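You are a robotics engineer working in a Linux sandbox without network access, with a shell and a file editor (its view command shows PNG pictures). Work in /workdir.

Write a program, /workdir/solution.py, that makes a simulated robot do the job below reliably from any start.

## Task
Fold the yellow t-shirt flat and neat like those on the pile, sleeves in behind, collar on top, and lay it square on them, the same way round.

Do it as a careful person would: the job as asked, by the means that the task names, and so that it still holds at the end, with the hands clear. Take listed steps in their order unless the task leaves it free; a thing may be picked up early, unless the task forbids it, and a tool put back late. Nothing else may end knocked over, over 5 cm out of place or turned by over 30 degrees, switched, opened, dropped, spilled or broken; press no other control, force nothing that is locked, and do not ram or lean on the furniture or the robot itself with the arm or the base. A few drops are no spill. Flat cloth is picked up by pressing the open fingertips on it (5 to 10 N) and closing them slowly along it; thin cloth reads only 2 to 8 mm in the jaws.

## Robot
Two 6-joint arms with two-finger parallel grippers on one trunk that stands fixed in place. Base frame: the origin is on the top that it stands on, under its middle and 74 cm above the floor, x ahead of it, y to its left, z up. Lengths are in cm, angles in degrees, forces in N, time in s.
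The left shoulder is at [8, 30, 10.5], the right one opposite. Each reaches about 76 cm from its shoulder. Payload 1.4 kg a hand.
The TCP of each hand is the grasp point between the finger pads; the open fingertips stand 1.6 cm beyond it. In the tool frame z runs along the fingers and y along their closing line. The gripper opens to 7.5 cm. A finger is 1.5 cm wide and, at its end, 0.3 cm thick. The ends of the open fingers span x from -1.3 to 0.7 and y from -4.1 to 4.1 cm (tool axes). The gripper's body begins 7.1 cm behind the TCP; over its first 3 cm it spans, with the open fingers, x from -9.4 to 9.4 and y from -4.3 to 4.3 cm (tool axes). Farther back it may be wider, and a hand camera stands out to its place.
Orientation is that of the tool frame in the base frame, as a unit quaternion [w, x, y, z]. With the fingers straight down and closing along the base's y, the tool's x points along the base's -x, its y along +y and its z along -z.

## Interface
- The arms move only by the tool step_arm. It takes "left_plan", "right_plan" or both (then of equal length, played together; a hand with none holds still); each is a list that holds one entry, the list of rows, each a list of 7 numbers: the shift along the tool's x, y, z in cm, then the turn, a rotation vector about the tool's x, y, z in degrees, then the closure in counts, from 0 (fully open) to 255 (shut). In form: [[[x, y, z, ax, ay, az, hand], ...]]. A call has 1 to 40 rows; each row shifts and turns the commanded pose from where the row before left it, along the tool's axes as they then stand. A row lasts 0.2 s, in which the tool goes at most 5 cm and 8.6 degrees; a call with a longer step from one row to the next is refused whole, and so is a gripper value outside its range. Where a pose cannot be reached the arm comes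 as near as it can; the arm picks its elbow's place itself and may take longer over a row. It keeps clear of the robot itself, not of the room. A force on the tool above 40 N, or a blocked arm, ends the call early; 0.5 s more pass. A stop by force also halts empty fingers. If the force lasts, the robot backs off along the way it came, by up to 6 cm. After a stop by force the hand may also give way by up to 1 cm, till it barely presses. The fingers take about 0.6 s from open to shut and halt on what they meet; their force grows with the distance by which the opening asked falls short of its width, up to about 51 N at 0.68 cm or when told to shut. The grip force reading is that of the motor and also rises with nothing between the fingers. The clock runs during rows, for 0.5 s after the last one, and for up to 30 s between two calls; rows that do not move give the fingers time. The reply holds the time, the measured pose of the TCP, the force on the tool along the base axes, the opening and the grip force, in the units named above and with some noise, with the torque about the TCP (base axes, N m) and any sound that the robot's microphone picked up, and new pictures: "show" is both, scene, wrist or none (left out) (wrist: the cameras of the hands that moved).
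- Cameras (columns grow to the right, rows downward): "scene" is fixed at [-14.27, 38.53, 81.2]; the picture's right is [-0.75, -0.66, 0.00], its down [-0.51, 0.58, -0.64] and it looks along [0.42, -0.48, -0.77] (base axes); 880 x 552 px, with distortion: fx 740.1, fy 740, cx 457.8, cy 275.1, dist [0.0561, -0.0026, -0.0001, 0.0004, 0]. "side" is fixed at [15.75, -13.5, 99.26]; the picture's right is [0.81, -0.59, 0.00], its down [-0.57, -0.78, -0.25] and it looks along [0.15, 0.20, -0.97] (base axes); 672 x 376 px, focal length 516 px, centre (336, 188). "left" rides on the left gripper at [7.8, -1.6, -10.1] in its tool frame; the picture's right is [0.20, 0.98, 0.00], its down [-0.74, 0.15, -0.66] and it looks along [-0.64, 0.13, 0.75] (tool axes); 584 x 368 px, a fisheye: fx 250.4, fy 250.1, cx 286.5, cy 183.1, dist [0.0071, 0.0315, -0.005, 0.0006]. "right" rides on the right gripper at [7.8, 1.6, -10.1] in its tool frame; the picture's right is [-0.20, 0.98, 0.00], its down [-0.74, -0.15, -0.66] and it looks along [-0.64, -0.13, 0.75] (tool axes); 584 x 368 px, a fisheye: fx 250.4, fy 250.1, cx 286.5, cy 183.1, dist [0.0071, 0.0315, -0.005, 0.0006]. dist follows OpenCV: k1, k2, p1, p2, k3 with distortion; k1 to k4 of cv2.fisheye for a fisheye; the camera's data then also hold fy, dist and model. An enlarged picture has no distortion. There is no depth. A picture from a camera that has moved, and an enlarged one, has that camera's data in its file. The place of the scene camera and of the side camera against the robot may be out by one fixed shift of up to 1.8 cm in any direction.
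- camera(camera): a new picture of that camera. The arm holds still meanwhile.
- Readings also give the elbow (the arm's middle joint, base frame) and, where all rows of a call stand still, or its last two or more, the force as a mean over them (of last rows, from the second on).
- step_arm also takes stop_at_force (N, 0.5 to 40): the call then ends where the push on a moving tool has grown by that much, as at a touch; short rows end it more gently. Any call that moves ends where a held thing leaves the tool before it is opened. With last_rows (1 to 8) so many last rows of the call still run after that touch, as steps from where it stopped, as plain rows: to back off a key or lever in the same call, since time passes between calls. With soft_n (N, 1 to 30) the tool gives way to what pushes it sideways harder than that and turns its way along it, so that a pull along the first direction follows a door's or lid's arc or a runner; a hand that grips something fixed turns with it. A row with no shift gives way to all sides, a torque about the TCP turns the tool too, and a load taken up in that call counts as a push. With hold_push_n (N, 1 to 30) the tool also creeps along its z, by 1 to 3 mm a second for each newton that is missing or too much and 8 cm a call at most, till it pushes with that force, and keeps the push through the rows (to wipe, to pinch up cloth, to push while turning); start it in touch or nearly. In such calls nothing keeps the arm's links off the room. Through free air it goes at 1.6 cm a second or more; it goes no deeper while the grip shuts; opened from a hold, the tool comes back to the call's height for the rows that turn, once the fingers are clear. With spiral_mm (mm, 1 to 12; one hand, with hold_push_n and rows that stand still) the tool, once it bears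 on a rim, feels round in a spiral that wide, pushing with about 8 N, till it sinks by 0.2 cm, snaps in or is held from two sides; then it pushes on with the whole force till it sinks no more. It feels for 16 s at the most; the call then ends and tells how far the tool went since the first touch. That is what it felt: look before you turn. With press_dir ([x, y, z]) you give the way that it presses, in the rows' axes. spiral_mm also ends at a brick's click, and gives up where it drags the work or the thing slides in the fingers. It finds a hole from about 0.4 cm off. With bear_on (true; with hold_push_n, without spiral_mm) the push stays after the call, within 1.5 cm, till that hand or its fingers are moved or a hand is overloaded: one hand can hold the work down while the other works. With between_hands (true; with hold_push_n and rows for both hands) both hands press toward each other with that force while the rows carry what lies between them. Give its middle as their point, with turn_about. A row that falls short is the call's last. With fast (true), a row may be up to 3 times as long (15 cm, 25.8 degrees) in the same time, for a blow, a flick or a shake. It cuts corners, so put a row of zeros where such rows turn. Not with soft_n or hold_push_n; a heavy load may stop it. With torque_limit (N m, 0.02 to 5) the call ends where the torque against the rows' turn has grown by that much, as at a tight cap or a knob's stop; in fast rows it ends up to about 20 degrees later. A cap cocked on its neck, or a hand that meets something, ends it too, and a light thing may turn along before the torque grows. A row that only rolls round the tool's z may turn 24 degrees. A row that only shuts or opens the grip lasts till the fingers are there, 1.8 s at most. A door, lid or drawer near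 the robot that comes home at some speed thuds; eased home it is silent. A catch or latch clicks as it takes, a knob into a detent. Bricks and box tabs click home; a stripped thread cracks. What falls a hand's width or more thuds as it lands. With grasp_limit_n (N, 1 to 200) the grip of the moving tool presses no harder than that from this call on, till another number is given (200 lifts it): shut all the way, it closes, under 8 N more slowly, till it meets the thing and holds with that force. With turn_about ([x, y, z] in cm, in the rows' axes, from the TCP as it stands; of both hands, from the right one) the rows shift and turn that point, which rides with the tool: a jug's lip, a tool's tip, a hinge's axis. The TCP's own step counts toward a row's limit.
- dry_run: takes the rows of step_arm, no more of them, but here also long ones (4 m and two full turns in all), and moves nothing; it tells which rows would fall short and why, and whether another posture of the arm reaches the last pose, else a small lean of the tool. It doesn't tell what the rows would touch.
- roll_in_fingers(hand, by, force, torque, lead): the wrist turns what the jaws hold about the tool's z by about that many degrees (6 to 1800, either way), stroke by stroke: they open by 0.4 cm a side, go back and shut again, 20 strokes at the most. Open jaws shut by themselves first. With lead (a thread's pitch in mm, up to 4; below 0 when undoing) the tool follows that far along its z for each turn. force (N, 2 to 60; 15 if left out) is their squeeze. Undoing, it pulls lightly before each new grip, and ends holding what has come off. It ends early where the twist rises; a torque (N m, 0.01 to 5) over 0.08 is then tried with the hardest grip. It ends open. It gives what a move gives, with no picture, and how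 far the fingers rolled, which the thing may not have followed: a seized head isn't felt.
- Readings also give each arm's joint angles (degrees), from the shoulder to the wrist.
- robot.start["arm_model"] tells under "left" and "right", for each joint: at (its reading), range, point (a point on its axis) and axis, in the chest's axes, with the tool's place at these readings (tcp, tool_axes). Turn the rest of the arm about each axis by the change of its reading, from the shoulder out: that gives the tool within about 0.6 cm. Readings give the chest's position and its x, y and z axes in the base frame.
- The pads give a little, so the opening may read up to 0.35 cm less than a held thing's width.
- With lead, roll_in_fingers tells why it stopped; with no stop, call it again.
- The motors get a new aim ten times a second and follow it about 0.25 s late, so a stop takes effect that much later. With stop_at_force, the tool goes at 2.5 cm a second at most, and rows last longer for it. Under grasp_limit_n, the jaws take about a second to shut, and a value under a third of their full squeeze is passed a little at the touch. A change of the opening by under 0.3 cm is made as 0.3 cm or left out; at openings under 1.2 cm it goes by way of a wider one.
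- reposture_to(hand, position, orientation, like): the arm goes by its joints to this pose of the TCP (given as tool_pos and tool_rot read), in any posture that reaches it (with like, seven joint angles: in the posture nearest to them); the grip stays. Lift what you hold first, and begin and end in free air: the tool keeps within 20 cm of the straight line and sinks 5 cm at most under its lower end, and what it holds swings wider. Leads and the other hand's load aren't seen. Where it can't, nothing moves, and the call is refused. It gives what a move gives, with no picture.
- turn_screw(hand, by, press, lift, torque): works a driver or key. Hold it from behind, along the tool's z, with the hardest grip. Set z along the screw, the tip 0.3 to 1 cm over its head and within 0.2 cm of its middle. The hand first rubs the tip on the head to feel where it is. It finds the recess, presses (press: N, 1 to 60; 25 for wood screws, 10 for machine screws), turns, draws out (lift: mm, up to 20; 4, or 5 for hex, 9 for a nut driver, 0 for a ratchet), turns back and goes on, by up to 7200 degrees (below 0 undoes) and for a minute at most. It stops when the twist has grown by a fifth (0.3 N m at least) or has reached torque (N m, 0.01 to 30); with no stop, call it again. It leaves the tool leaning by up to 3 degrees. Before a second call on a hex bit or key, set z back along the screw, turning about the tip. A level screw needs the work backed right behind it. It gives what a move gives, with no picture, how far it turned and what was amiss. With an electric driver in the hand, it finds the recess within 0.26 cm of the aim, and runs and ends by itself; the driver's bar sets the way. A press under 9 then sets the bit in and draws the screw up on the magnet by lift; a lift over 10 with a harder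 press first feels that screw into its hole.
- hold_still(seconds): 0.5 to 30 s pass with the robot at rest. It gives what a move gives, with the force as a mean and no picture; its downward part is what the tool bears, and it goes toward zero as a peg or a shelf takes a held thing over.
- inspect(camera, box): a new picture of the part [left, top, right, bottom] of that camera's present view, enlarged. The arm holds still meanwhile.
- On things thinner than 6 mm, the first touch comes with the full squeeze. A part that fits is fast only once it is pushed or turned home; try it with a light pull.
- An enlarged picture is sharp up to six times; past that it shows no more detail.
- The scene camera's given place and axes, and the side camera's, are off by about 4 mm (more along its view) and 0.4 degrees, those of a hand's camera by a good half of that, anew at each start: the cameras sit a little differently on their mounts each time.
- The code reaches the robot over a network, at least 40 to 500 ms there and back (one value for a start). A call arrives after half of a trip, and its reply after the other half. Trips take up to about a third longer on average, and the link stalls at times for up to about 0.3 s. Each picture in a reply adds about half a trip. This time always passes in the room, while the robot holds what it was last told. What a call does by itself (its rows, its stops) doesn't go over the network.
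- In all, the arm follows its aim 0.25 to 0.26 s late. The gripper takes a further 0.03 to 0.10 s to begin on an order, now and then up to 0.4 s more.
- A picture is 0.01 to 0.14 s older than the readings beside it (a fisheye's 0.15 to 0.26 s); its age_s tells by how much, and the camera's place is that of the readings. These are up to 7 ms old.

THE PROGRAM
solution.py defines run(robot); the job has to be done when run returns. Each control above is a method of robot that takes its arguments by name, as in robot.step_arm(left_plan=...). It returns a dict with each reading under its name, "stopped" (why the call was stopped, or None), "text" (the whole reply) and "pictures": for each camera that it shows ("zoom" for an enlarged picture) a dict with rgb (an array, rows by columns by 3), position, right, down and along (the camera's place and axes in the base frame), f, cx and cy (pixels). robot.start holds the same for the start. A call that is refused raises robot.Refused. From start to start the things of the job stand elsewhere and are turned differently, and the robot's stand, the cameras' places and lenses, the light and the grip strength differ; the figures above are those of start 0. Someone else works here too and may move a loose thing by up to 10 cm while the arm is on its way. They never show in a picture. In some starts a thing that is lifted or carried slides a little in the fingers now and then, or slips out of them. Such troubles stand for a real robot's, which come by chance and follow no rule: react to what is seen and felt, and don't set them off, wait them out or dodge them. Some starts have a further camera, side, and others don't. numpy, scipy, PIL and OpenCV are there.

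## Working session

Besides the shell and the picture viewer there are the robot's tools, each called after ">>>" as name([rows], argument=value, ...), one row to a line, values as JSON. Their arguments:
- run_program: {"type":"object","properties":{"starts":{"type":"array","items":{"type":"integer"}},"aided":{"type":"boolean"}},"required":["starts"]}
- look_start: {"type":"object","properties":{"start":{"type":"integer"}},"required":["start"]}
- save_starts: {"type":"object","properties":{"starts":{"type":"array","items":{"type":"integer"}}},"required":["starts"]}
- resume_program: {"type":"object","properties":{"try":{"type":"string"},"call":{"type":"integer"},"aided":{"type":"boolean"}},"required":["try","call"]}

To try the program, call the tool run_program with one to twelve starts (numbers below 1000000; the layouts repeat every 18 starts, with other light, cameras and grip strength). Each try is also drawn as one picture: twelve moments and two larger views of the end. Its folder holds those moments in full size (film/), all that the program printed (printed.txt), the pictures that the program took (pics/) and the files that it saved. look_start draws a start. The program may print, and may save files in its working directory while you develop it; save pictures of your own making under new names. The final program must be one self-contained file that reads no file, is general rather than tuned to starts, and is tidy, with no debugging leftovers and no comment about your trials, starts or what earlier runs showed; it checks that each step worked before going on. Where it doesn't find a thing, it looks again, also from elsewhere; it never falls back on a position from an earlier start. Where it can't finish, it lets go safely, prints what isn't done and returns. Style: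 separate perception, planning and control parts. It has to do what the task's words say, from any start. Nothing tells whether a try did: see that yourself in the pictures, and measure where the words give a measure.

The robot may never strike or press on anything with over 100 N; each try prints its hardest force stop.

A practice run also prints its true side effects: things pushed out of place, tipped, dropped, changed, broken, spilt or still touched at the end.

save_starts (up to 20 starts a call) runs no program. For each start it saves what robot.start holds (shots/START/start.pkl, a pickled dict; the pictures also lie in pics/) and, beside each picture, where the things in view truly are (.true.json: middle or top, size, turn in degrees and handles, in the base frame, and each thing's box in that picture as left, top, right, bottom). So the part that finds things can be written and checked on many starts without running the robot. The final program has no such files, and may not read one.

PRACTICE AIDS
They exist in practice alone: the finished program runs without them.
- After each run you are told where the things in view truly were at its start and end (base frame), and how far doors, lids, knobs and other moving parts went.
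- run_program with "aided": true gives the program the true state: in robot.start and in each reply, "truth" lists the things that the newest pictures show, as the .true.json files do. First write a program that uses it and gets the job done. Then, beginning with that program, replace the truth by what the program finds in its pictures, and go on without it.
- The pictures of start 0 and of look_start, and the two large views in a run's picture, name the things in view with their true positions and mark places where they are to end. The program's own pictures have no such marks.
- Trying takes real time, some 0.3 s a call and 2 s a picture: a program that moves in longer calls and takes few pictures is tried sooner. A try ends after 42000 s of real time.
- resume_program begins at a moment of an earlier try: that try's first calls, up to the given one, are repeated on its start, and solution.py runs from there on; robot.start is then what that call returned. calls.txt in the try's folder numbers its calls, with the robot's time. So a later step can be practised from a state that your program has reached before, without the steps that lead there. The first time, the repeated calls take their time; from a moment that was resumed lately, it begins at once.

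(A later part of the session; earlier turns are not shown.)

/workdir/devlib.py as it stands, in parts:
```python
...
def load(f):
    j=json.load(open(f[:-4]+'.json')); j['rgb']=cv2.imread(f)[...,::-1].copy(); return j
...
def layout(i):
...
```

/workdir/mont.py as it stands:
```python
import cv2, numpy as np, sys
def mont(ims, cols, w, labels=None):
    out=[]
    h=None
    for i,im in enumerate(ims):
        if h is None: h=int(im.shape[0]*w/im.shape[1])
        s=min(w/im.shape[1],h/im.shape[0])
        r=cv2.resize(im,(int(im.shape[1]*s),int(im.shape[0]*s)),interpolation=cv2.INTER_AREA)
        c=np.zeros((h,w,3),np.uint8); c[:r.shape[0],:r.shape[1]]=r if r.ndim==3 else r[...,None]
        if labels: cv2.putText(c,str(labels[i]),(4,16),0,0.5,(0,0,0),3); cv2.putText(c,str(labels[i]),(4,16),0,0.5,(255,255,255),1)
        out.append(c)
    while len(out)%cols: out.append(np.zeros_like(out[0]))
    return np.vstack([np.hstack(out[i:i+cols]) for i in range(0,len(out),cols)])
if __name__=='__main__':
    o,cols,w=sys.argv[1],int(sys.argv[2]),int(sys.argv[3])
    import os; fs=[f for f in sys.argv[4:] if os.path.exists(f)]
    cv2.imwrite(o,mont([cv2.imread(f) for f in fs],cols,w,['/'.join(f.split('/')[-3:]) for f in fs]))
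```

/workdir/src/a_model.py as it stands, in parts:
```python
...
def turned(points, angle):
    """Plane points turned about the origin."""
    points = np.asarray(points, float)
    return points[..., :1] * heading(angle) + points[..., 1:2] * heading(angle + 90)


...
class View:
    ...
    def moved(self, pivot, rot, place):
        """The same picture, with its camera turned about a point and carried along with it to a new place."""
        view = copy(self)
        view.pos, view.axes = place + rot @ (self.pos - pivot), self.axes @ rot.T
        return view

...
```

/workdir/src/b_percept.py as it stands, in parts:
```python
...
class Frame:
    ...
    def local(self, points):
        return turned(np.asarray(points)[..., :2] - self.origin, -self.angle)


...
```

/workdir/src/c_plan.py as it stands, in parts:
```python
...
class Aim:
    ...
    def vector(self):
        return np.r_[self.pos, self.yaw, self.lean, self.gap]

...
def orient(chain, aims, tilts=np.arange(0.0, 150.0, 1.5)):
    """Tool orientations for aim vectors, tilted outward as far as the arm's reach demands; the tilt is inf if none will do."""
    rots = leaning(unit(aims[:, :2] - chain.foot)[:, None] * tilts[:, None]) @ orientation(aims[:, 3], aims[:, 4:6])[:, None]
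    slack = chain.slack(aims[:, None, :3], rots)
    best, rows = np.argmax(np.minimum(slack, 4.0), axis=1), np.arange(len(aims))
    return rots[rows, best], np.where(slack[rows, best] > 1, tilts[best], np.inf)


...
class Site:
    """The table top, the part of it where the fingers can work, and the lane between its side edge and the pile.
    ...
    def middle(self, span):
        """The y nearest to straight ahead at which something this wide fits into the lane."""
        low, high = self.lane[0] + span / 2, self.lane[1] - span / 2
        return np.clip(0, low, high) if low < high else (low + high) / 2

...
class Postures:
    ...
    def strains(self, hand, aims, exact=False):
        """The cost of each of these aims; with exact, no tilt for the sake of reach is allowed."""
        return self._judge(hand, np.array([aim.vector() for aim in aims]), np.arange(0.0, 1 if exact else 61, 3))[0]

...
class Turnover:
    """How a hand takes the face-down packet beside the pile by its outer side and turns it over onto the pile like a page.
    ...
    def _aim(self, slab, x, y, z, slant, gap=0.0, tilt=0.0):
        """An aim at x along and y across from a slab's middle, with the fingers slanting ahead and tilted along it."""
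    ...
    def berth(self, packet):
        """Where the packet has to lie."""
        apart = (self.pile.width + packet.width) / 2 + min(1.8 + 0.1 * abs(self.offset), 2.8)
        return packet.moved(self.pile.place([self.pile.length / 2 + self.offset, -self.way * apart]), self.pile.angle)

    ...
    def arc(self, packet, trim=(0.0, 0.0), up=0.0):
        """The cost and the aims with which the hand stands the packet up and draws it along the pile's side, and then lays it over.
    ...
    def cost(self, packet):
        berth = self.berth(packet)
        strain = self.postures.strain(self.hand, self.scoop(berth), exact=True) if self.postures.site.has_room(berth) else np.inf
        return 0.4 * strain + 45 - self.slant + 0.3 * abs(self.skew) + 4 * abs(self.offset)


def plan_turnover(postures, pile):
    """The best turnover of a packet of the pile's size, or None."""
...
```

```bash
cd /workdir && cat src/a_model.py
```

```text
"""Spread out the yellow t-shirt, fold it like those on the pile and lay it on them.

Lengths are in cm and angles in degrees, in the robot's base frame. The file has four parts:
models (robot, cameras, shirt), perception, planning and control.
"""
import itertools
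from copy import copy
from dataclasses import dataclass, replace
from functools import partial

import cv2
import numpy as np
from scipy import ndimage, optimize
from scipy.spatial import cKDTree
from scipy.spatial.transform import Rotation

# ======================================================================================
# Models
# ======================================================================================

HANDS = ("left", "right")
SIDE = {"left": 1, "right": -1}
UP = np.array([0.0, 0.0, 1.0])
FINGERS_DOWN = np.diag([-1.0, 1.0, -1.0])
TIP_IN_TOOL = np.array([-0.3, 0.0, 1.6])
FULL_GAP = 7.5
SHUT_FINGERS = np.array([[x, side * y, z] for side in (1, -1) for x, y, z in
                         ((1.0, 0.6, 1.9), (-1.6, 0.6, 1.9), (1.8, 3.3, -4.5), (-5.0, 3.3, -4.5), (-6.0, 4.8, -7.5), (2.0, 4.8, -10.5))])

# Upright parts of the stand (x, y, height, radius), and the plates under the arms.
POSTS = np.array([[0, 0, 3, 5.8], [0, 0, 70, 2.5], [6, 30, 10, 6.0], [6, -30, 10, 6.0]])
POLE_LEAN = 0.16
PLATE_X, PLATE_Y = (2.4, 9.6), (20.0, 40.0)

# Balls (x, y, z, radius) that enclose the left hand's fingers, body and camera, in the tool frame.
FINGER_BALLS = 4
HAND_BALLS = np.array([[-0.3, 2.5, -0.5, 1.8], [-0.3, -2.5, -0.5, 1.8], [-2.5, 3, -5.2, 2.8], [-2.5, -3, -5.2, 2.8],
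                       [-4.4, 2.8, -8.4, 3.6], [-4.4, -2.8, -8.4, 3.6], [-4.4, 0, -13, 3.4],
                       [2.5, -0.9, -11.6, 1.6], [8.8, -1.7, -11.4, 2.2]])


def length(v):
    return np.linalg.norm(v, axis=-1)


def unit(v):
    return np.asarray(v, float) / np.maximum(length(v), 1e-9)[..., None]


def angle_of(v):
    return np.degrees(np.arctan2(v[..., 1], v[..., 0]))


def heading(angle):
    return np.stack([np.cos(np.radians(angle)), np.sin(np.radians(angle))], -1)


def wrapped(angle, period=360.0):
    return (angle + period / 2) % period - period / 2


def turned(points, angle):
    """Plane points turned about the origin."""
    points = np.asarray(points, float)
    return points[..., :1] * heading(angle) + points[..., 1:2] * heading(angle + 90)


def at_height(points, z):
    points = np.asarray(points, float)[..., :2]
    return np.concatenate([points, np.full_like(points[..., :1], z)], -1)


def grid_of(*axes):
    """All combinations of these values, one to a row."""
    return np.stack(np.meshgrid(*axes), -1).reshape(-1, len(axes))


def matrix_of(quaternion):
    return Rotation.from_quat(np.roll(quaternion, -1)).as_matrix()


def resampled(line, step):
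    """Points at even steps along a polyline."""
    line = np.asarray(line, float)
    run = np.r_[0, np.cumsum(length(np.diff(line, axis=0)))]
    count = max(int(round(run[-1] / step)), 2)
    stops = (np.arange(count) + 0.5) * run[-1] / count
    return np.stack([np.interp(stops, run, column) for column in line.T], -1)


class Chain:
    """Closed-form kinematics and rough shape of one arm. Poses are given at the fingertips."""

    def __init__(self, hand, model, chest):
        live = [i for i, axis in enumerate(model["axis"]) if np.any(axis)]
        point, axis = np.array(model["point"])[live] + chest, unit(np.array(model["axis"])[live])
        tool = Rotation.from_matrix(np.array(model["tool_axes"]).T).as_matrix()
        tip = np.array(model["tcp"]) + chest + tool @ TIP_IN_TOOL
        wrist = point[5] + axis[5] * ((point[4] - point[5]) @ axis[5])
        self.range = np.array(model["range"])[live]
        self.foot = point[0, :2]
        self.shoulder = length((point[1] - point[0])[:2]), point[1, 2]
        self.links = length(np.diff([*point[1:4], wrist], axis=0))
        self.wrist_in_tool = tool.T @ (wrist - tip)
        self.hand_balls = HAND_BALLS[:, :3] * [1, SIDE[hand], 1] - TIP_IN_TOOL
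        self.radii = np.r_[HAND_BALLS[:, 3], 3.8, 4.0, 4.4, 3.8, 3.8, 4.4, 5.5, 3.8, 3.8, 3.8, 4.2]
        self.sign = np.sign([axis[0, 2], 1, 1, 1, np.cross(axis[4], tool[:, 2]) @ axis[3], -axis[5] @ tool[:, 2]])
        self.zero = np.array(model["at"])[live] - self._solve(tip, tool)[0]

    def _solve(self, tip, rot):
        """Joint angles and the places of the joints from wrist to shoulder; NaN where out of reach."""
        wrist = tip + rot @ self.wrist_in_tool
        flat = wrist[..., :2] - self.foot
        out = at_height(unit(flat), 0.0)
        along = rot[..., 2]
        pitch = np.arctan2((along * out).sum(-1), along[..., 2]) % (2 * np.pi)
        swing = np.arcsin(np.clip(along[..., 1] * out[..., 0] - along[..., 0] * out[..., 1], -1, 1))

        def ray(tilt):
            return out * np.sin(tilt)[..., None] + UP * np.cos(tilt)[..., None]

        hinge = ray(pitch + np.pi / 2)
        roll = np.arctan2((rot[..., 1] * hinge).sum(-1), (rot[..., 0] * hinge).sum(-1))
        a, b, c = self.links
        r = length(flat) - self.shoulder[0] - c * np.sin(pitch)
        z = wrist[..., 2] - self.shoulder[1] - c * np.cos(pitch)
        with np.errstate(invalid="ignore"):
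            elbow = np.arccos((r * r + z * z - a * a - b * b) / (2 * a * b))
        upper = np.arctan2(r, z) - np.arctan2(b * np.sin(elbow), a + b * np.cos(elbow))
        angles = np.stack([np.arctan2(flat[..., 1], flat[..., 0]), upper, elbow, pitch - upper - elbow, swing, roll], -1)
        shoulder = at_height(self.foot, self.shoulder[1]) + self.shoulder[0] * out
        places = wrist, wrist - 5.5 * hinge, wrist - c * ray(pitch), shoulder + a * ray(upper), shoulder
        return np.degrees(angles) * self.sign, places, ray(upper + elbow - np.pi / 2)

    def slack(self, tip, rot):
        """Degrees left to the nearest joint limit; negative where a pose is out of reach."""
        angles = self._solve(tip, rot)[0]
        room = np.minimum(angles + self.zero - self.range[:, 0], self.range[:, 1] - angles - self.zero).min(-1)
        return np.nan_to_num(np.minimum(room, (angles[..., 2] - 14) / 3), nan=-99.0)

    def balls(self, tip, rot):
        """Centres of the balls that enclose hand and arm."""
        _, (wrist, motor, end, elbow, shoulder), crest = self._solve(tip, rot)
        links = (end, elbow + 5 * crest), (elbow, shoulder)
        arm = [wrist, motor] + [a + share * (b - a) for a, b in links for share in (0, 0.25, 0.5, 0.75)] + [shoulder]
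        hand = tip[..., None, :] + self.hand_balls @ np.swapaxes(rot, -1, -2)
        return np.concatenate([hand, np.stack(arm, -2)], -2)

    def clearance(self, balls):
        """Least gap of hand and forearm to the stand, and of the hand to its own upper arm."""
        hand, free = len(HAND_BALLS), len(self.radii) - 4
        offset = balls[..., :free, None, :] - POSTS[:, :3]
        offset[..., 2] = np.maximum(offset[..., 2], 0)
        stand = length(offset) - POSTS[:, 3] - self.radii[:free, None]
        stand[..., hand - 1, 2:] -= 1.4  # The robot keeps its cameras farther off the arms' feet.
        own = length(balls[..., :hand, None, :] - balls[..., None, free:, :]) - self.radii[:hand, None] - self.radii[free:]
        return np.minimum(stand.min((-2, -1)), own.min((-2, -1)))

    def bearing(self, point):
        return angle_of(np.asarray(point, float)[..., :2] - self.foot)


class View:
    """One picture with its camera."""

    def __init__(self, picture, shift=0.0):
        self.rgb = picture["rgb"]
        self.pos = np.array(picture["position"], float) + shift
        self.axes = np.array([picture["right"], picture["down"], picture["along"]], float)
        self.focal = np.array([picture["f"], picture.get("fy", picture["f"])], float)
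        self.centre = np.array([picture["cx"], picture["cy"]], float)
        self.dist = np.array(picture.get("dist", np.zeros(5)), float)
        self.fisheye = picture.get("model") == "fisheye"
        self.clear = np.ones(self.rgb.shape[:2], np.float32)

    def block(self, corners):
        """Marks as hidden what lies behind the solid with these corners."""
        pixels = self.project(corners, np.pi / 2)
        cv2.fillConvexPoly(self.clear, cv2.convexHull(np.rint(pixels).astype(np.int32)), 0)

    def moved(self, pivot, rot, place):
        """The same picture, with its camera turned about a point and carried along with it to a new place."""
        view = copy(self)
        view.pos, view.axes = place + rot @ (self.pos - pivot), self.axes @ rot.T
        return view

    def corrected(self, change):
        """The same picture, with a rotation vector and a shift added to its camera's pose."""
        return self.moved(self.pos, Rotation.from_rotvec(change[:3], degrees=True).as_matrix(), self.pos + change[3:])

    def project(self, points, widest=1.0):
        """Pixels of points in space; far outside the picture for points out of view."""
        d = (np.asarray(points, float) - self.pos) @ self.axes.T
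        k = self.dist
        if self.fisheye:
            r = np.maximum(length(d[..., :2]), 1e-9)
            a = np.arctan2(r, d[..., 2])
            a2 = a * a
            xy = d[..., :2] * (a * (1 + a2 * (k[0] + a2 * (k[1] + a2 * (k[2] + a2 * k[3])))) / r)[..., None]
            ahead = a < widest
        else:
            x, y = np.moveaxis(d[..., :2] / np.maximum(d[..., 2:], 1), -1, 0)
            r2 = np.minimum(x * x + y * y, 4)
            s = 1 + r2 * (k[0] + r2 * (k[1] + r2 * k[4]))
            xy = np.stack([x * s + 2 * k[2] * x * y + k[3] * (r2 + 2 * x * x),
                           y * s + k[2] * (r2 + 2 * y * y) + 2 * k[3] * x * y], -1)
            ahead = d[..., 2] > 1
        return np.where(ahead[..., None], xy * self.focal + self.centre, -1e4)

    def on_plane(self, pixels, z):
        """Where the rays through these pixels meet the level plane at height z."""
        pixels = np.asarray(pixels, float)
        camera = np.array([[self.focal[0], 0, self.centre[0]], [0, self.focal[1], self.centre[1]], [0, 0, 1]])
        undistort = cv2.fisheye.undistortPoints if self.fisheye else cv2.undistortPoints
        rays = at_height(undistort(pixels.reshape(-1, 1, 2), camera, self.dist).reshape(pixels.shape), 1.0) @ self.axes
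        return (self.pos + rays * (z - self.pos[2]) / np.minimum(rays[..., 2:], -1e-3))[..., :2]


class Pattern:
    """The rim of a shirt: x runs from the collar down its length, y across from the middle."""

    def __init__(self, half, dip):
        """Takes the edges of one half, from the lower end up to the neck, and the depth of the neckline."""
        mirrored = [np.array(edge[::-1]) * [1, -1] for edge in half[::-1]]
        end = [mirrored[-1][-1], half[0][0]]
        neck = [NECK, (0.8 * dip, 2.8), (dip, 0.0), (0.8 * dip, -2.8), mirrored[0][0]]
        edges = [resampled(edge, 1.0) for edge in [end, *half, neck, *mirrored]]
        self.middle = np.array([half[0][0][0] / 2, 0.0])
        self.points = np.concatenate(edges)
        self.normals = np.concatenate([turned(unit(np.gradient(edge, axis=0)), -90) for edge in edges])
        self.edge = np.concatenate([np.full(len(edge), i) for i, edge in enumerate(edges)])
        self.corners = np.flatnonzero(self.edge != np.roll(self.edge, 1))
        self.tree = cKDTree(self.points)

    def outside(self, points):
        """How far points lie outside the rim; negative inside it."""
        nearest = self.tree.query(points)[1]
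        return ((points - self.points[nearest]) * self.normals[nearest]).sum(-1)


SHIRT_LENGTH, FOLDED_LENGTH, FOLDED_WIDTH = 43.2, 22.9, 18.9
PILE_HEIGHT, PILE_RIM_HEIGHT, PACKET_RIM_HEIGHT = 4.2, 2.8, 1.6
NECK, SLEEVE_TIP, CUFF_END, ARMPIT, HEM = (0.0, 5.1), (11.0, 25.1), (19.1, 19.7), (17.6, 16.2), (SHIRT_LENGTH, 16.2)
PRINT = np.array([17.0, 0.0])
OPEN = Pattern([[HEM, ARMPIT], [ARMPIT, CUFF_END], [CUFF_END, SLEEVE_TIP], [SLEEVE_TIP, (4.4, 13.5), (1.7, 6.9), NECK]], 1.2)
FOLDED = Pattern([[(FOLDED_LENGTH, FOLDED_WIDTH / 2), (1.8, FOLDED_WIDTH / 2)], [(1.8, FOLDED_WIDTH / 2), NECK]], 0.0)
```

```bash
cd /workdir && cat > tmp/t5.py <<'E'
exec(open('devlib.py').read())
rng=np.random.default_rng(1)
for i in (map(int,sys.argv[2:]) if len(sys.argv)>2 else range(18)):
    pile0,site,P=layout(i)
    for k in range(int(sys.argv[1])):
        d=(rng.uniform(-1.5,1.5,2)+[-0.5,0.6],rng.uniform(-1,5)) if k else (np.array([-1.0,0.3]),1)
        pile=pile0.moved(pile0.middle()+d[0],pile0.angle+d[1]); P.site=Site(json.load(open(f'tmp/edges{i}.json')),pile)
        t0=time.time(); T=plan_turnover(P,pile)
        if T is None: print(i,'NONE'); continue
        b=T.berth(pile); c,a1,a2=T.arc(b)
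        def f(a):
            R=orient(P.chains[T.hand],a.vector()[None])[0][0]; z=turned(R[:2,2],-pile.angle)
            return f"{(pile.local(a.pos)[1]*T.way):.0f}/{np.degrees(np.arctan2(z[1]*T.way,-R[2,2])):.0f}"
        print(i,'roll',T.roll,'sl',T.slant,'sk',T.skew,'off',T.offset,'c',round(c),'|',*map(f,a1),'|',*map(f,a2),f' {time.time()-t0:.0f}s')
E
python tmp/t5.py 2
```

```text
0 roll 1 sl 45 sk 0 off 0.0 c 6 | -22/63 -17/-10 -16/-10 -13/-5 | -9/-10 -4/-10 1/-17 4/-17 6/-15 13/-5 13/5  7s
0 roll 1 sl 45 sk -10 off 0.0 c 6 | -22/58 -17/-10 -16/-10 -13/0 | -8/0 -4/-5 1/-9 4/-10 6/-7 13/1 13/15  6s
1 roll 1 sl 35 sk 20 off 0.0 c 1 | -22/22 -17/10 -16/10 -13/-5 | -8/-20 -4/-35 1/-50 4/-60 6/-54 13/-38 13/-20  6s
1 roll 1 sl 40 sk 30 off 0.0 c 1 | -22/22 -17/10 -16/10 -13/-5 | -8/-20 -3/-35 1/-50 4/-60 6/-60 13/-45 13/-25  6s
2 roll 1 sl 45 sk -10 off 7.5 c 6 | -22/2 -17/10 -16/5 -13/-0 | -8/-0 -3/-5 1/-9 4/-10 6/-7 13/1 13/10  6s
2 roll 1 sl 45 sk 0 off 7.5 c 6 | -22/2 -17/10 -16/10 -13/-5 | -8/-5 -3/-10 1/-10 4/-10 6/-10 13/0 13/10  6s
3 roll 1 sl 45 sk 20 off 0.0 c 2 | -22/22 -17/10 -16/10 -13/-5 | -8/-20 -3/-35 1/-45 4/-44 6/-39 13/-25 13/-10  6s
3 roll 1 sl 45 sk 20 off 0.0 c 2 | -22/22 -17/10 -16/10 -13/-5 | -8/-20 -3/-35 1/-44 4/-40 6/-39 13/-25 13/-10  6s
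4 roll 1 sl 45 sk 0 off 4.5 c 5 | -22/22 -17/5 -13/-10 -13/-5 | -9/-10 -3/-10 1/-17 4/-19 6/-15 13/-9 13/5  6s
4 roll 1 sl 45 sk 0 off 4.5 c 5 | -22/42 -17/-10 -15/-10 -13/-5 | -9/-10 -4/-10 1/-17 4/-19 6/-15 13/-7 13/5  6s
5 roll 1 sl 45 sk -10 off 10.5 c 6 | -23/2 -15/0 -13/14 -13/19 -12/21 | -9/-5 -4/-5 1/-10 4/-12 6/-10 13/0 13/10  6s
5 roll 1 sl 45 sk -10 off 9.0 c 6 | -22/47 -14/0 -13/20 -13/16 -12/18 | -8/0 -3/-5 1/-12 4/-12 6/-10 13/0 13/10  6s
6 roll 1 sl 45 sk 10 off 0.0 c 3 | -22/22 -17/10 -17/10 -13/-5 | -9/-20 -4/-30 1/-34 4/-33 6/-29 13/-19 13/-5  6s
6 roll 1 sl 45 sk 20 off 0.0 c 2 | -22/22 -17/10 -16/10 -13/-5 | -8/-20 -4/-35 1/-44 4/-40 6/-38 13/-25 13/-10  6s
7 roll 1 sl 45 sk 0 off 19.5 c 14 | -23/42 -14/0 -13/-0 -9/21 -9/17 | -8/5 -3/-5 1/-17 4/-20 6/-17 13/-10 13/0  6s
7 roll 1 sl 45 sk 0 off 18.0 c 12 | -23/47 -14/0 -13/3 -9/16 -9/19 | -8/3 -3/-5 1/-17 4/-20 6/-17 13/-10 13/0  6s
8 roll 1 sl 45 sk 20 off 0.0 c 2 | -22/22 -17/10 -17/10 -13/-5 | -9/-20 -4/-35 1/-50 4/-45 6/-44 13/-29 13/-15  6s
8 roll 1 sl 45 sk 20 off 0.0 c 2 | -22/22 -17/10 -16/10 -13/-5 | -9/-20 -4/-35 1/-50 4/-50 6/-45 13/-30 13/-15  6s
9 roll -1 sl 45 sk 0 off -18.0 c 8 | -23/62 -15/0 -13/13 -11/16 -10/10 | -9/0 -4/-10 1/-15 4/-17 6/-15 13/-9 13/5  6s
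9 roll -1 sl 45 sk 0 off -21.0 c 7 | -23/67 -15/0 -13/16 -11/17 -11/10 | -8/0 -4/-10 1/-15 4/-17 6/-15 13/-7 13/5  6s
10 roll 1 sl 45 sk 10 off 0.0 c 3 | -22/22 -17/10 -16/10 -13/-5 | -8/-20 -3/-25 1/-33 4/-33 6/-29 13/-19 13/-5  5s
10 roll 1 sl 45 sk 20 off 0.0 c 3 | -22/22 -17/25 -17/30 -13/-5 | -8/-20 -4/-35 1/-40 4/-40 6/-35 13/-25 13/-10  5s
11 roll 1 sl 30 sk 10 off 0.0 c 3 | -22/22 -17/10 -17/10 -13/-5 | -9/-20 -4/-35 1/-50 4/-49 6/-44 13/-30 13/-10  5s
11 roll 1 sl 35 sk 20 off 0.0 c 2 | -22/22 -17/10 -16/10 -13/-5 | -8/-20 -3/-20 1/-50 4/-60 6/-54 13/-38 13/-20  5s
12 roll 1 sl 45 sk -10 off 1.5 c 6 | -22/64 -14/0 -13/15 -13/15 -13/15 | -9/0 -3/-5 1/-9 4/-10 6/-7 13/1 13/15  6s
12 roll 1 sl 45 sk -10 off 1.5 c 6 | -22/63 -14/0 -13/15 -13/15 -13/15 | -9/0 -4/-5 1/-9 4/-10 6/-7 13/1 13/15  6s
13 roll 1 sl 30 sk 30 off 0.0 c 7 | -22/22 -17/10 -16/10 -13/-5 | -8/-20 -3/-10 5/-70 7/-75 9/-60 13/-55 13/-30  6s
13 roll 1 sl 30 sk 30 off 0.0 c 8 | -22/22 -17/10 -16/10 -13/-5 | -8/-20 -3/-5 5/-70 8/-70 9/-70 13/-55 13/-30  6s
14 roll 1 sl 45 sk 10 off 0.0 c 4 | -22/22 -17/25 -16/25 -13/-15 | -8/-20 -3/-25 1/-29 4/-29 6/-25 13/-15 13/-5  5s
14 roll 1 sl 45 sk 10 off 0.0 c 3 | -22/22 -17/10 -16/10 -13/-5 | -9/-20 -3/-25 1/-30 4/-30 6/-28 13/-19 13/-5  6s
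15 roll 1 sl 45 sk 10 off 0.0 c 3 | -22/22 -17/10 -17/10 -13/-5 | -9/-20 -4/-25 1/-30 4/-30 6/-28 13/-18 13/-5  6s
15 roll 1 sl 45 sk 10 off 0.0 c 3 | -22/22 -17/10 -16/10 -13/-5 | -8/-20 -4/-30 1/-33 4/-30 6/-28 13/-19 13/-5  6s
16 roll 1 sl 40 sk 20 off 0.0 c 3 | -22/22 -17/10 -17/10 -13/-5 | -9/-20 -4/-35 1/-49 4/-45 6/-43 13/-29 13/-15  6s
16 roll 1 sl 40 sk 20 off 0.0 c 3 | -22/22 -17/10 -16/10 -13/5 | -9/-20 -4/-35 1/-45 4/-45 6/-40 13/-29 13/-15  6s
17 roll 1 sl 45 sk 20 off 0.0 c 2 | -22/22 -17/10 -16/10 -13/-5 | -9/-20 -4/-35 1/-39 4/-39 6/-34 13/-20 13/-10  5s
17 roll 1 sl 45 sk 20 off 0.0 c 2 | -22/22 -17/10 -16/10 -13/-5 | -8/-20 -4/-35 1/-45 4/-40 6/-39 13/-25 13/-10  5s
```

```bash
cd /workdir && cat > tmp/t6.py <<'E'
exec(open('devlib.py').read())
pile0,site,P=layout(13)
pile=pile0.moved(pile0.middle()+[-1,0.3],pile0.angle+1); P.site=Site(json.load(open(f'tmp/edges13.json')),pile)
print('scoop cost by roll, skew (rows) / slant (cols) at offsets')
for roll in (1,-1):
  for off in (-3,0,3):
    print(roll,off,[ (sk,[int(min(Turnover(P,pile,'left',1,roll,sl,sk,off).cost(pile),99)) for sl in (45,40,35,30,25)]) for sk in range(-20,41,10)])
print('end strain by skew(rows)/slant(cols)')
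for roll in (1,-1):
  for sk in range(-20,41,10):
    T=Turnover(P,pile,'left',1,roll,45,sk,0); x=1.5*np.tan(np.radians(sk))-1
    print(roll,sk,P.strains('left',[T._aim(pile,x,4,6.1,s) for s in range(-80,1,10)],exact=True), P.strains('left',[T._aim(pile,x+2,4,6.1,s) for s in range(-80,1,10)],exact=True))
E
python tmp/t6.py
```

```text
scoop cost by roll, skew (rows) / slant (cols) at offsets
1 -3 [(-20, [99, 99, 99, 99, 99]), (-10, [99, 99, 99, 99, 99]), (0, [99, 99, 99, 99, 99]), (10, [99, 99, 99, 99, 99]), (20, [99, 99, 99, 99, 38]), (30, [99, 99, 99, 36, 41]), (40, [99, 99, 99, 39, 44])]
1 0 [(-20, [99, 99, 99, 99, 99]), (-10, [99, 99, 99, 99, 99]), (0, [99, 99, 99, 99, 99]), (10, [99, 99, 99, 99, 99]), (20, [99, 99, 99, 99, 26]), (30, [99, 99, 99, 24, 29]), (40, [99, 99, 22, 27, 32])]
1 3 [(-20, [99, 99, 99, 99, 99]), (-10, [99, 99, 99, 99, 99]), (0, [99, 99, 99, 99, 99]), (10, [99, 99, 99, 99, 99]), (20, [99, 99, 99, 99, 38]), (30, [99, 99, 99, 36, 41]), (40, [99, 99, 34, 39, 44])]
-1 -3 [(-20, [99, 99, 99, 99, 99]), (-10, [99, 99, 99, 99, 99]), (0, [99, 99, 99, 99, 99]), (10, [99, 99, 99, 99, 42]), (20, [99, 99, 99, 40, 45]), (30, [99, 99, 39, 44, 49]), (40, [99, 99, 43, 48, 52])]
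-1 0 [(-20, [99, 99, 99, 99, 99]), (-10, [99, 99, 99, 99, 99]), (0, [99, 99, 99, 99, 99]), (10, [99, 99, 99, 99, 31]), (20, [99, 99, 99, 29, 34]), (30, [99, 99, 28, 33, 38]), (40, [99, 99, 32, 37, 41])]
-1 3 [(-20, [99, 99, 99, 99, 99]), (-10, [99, 99, 99, 99, 99]), (0, [99, 99, 99, 99, 99]), (10, [99, 99, 99, 99, 99]), (20, [99, 99, 99, 42, 99]), (30, [99, 99, 41, 46, 99]), (40, [99, 99, 99, 99, 99])]
end strain by skew(rows)/slant(cols)
1 -20 [inf inf inf inf inf  0.  0.  0.  0.] [inf inf inf inf inf inf  0.  0.  0.]
1 -10 [inf inf inf inf  0.  0.  0.  0.  0.] [inf inf inf inf  0.  0.  0.  0.  0.]
1 0 [inf inf inf  0.  0.  0.  0.  0.  0.] [inf inf inf  0.  0.  0.  0.  0.  0.]
1 10 [inf inf  0.  0.  0.  0.  0.  0.  0.] [inf inf  0.  0.  0.  0.  0.  0.  0.]
1 20 [ inf  0.   2.5  5.2  7.6  9.7 11.5 12.7 13.4] [inf 0.  0.  0.  0.  0.  0.9 1.9 2.5]
1 30 [ inf 13.4  inf  inf  inf  inf  inf  inf  inf] [ 1.6  3.5  5.6  7.6  9.4 10.9 12.1 12.9 13.2]
1 40 [inf inf inf inf inf inf inf inf inf] [12.1 13.3 14.5  inf  inf  inf  inf  inf  inf]
-1 -20 [inf inf inf inf inf inf inf inf inf] [inf inf inf inf inf inf inf inf inf]
-1 -10 [inf inf inf inf inf inf inf inf inf] [inf inf inf inf inf inf inf inf inf]
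-1 0 [inf inf inf inf inf inf inf inf inf] [inf inf inf inf inf inf inf inf inf]
-1 10 [inf inf inf inf inf inf inf inf inf] [inf inf inf inf inf inf inf inf inf]
-1 20 [inf inf inf inf inf inf inf inf inf] [inf inf inf inf inf inf inf inf inf]
-1 30 [inf inf inf inf inf inf inf inf inf] [inf inf inf inf inf inf inf inf inf]
-1 40 [inf inf inf inf inf inf inf inf inf] [inf inf inf inf inf inf inf inf inf]
```

```bash
cd /workdir && python mont.py tmp/a.jpg 6 320 runs/041_start92/s22.jpg runs/041_start93/s26.jpg runs/041_start102/s20.jpg runs/041_start104/s21.jpg runs/041_start106/s24.jpg runs/041_start115/s25.jpg runs/041_start92/s23.jpg runs/041_start93/s27.jpg runs/041_start102/s21.jpg runs/041_start104/s22.jpg runs/041_start106/s25.jpg runs/041_start115/s26.jpg runs/041_start92/s24.jpg runs/041_start93/s28.jpg runs/041_start102/s22.jpg runs/041_start104/s23.jpg runs/041_start106/s26.jpg runs/041_start115/s27.jpg
```

```text
(no output)
```

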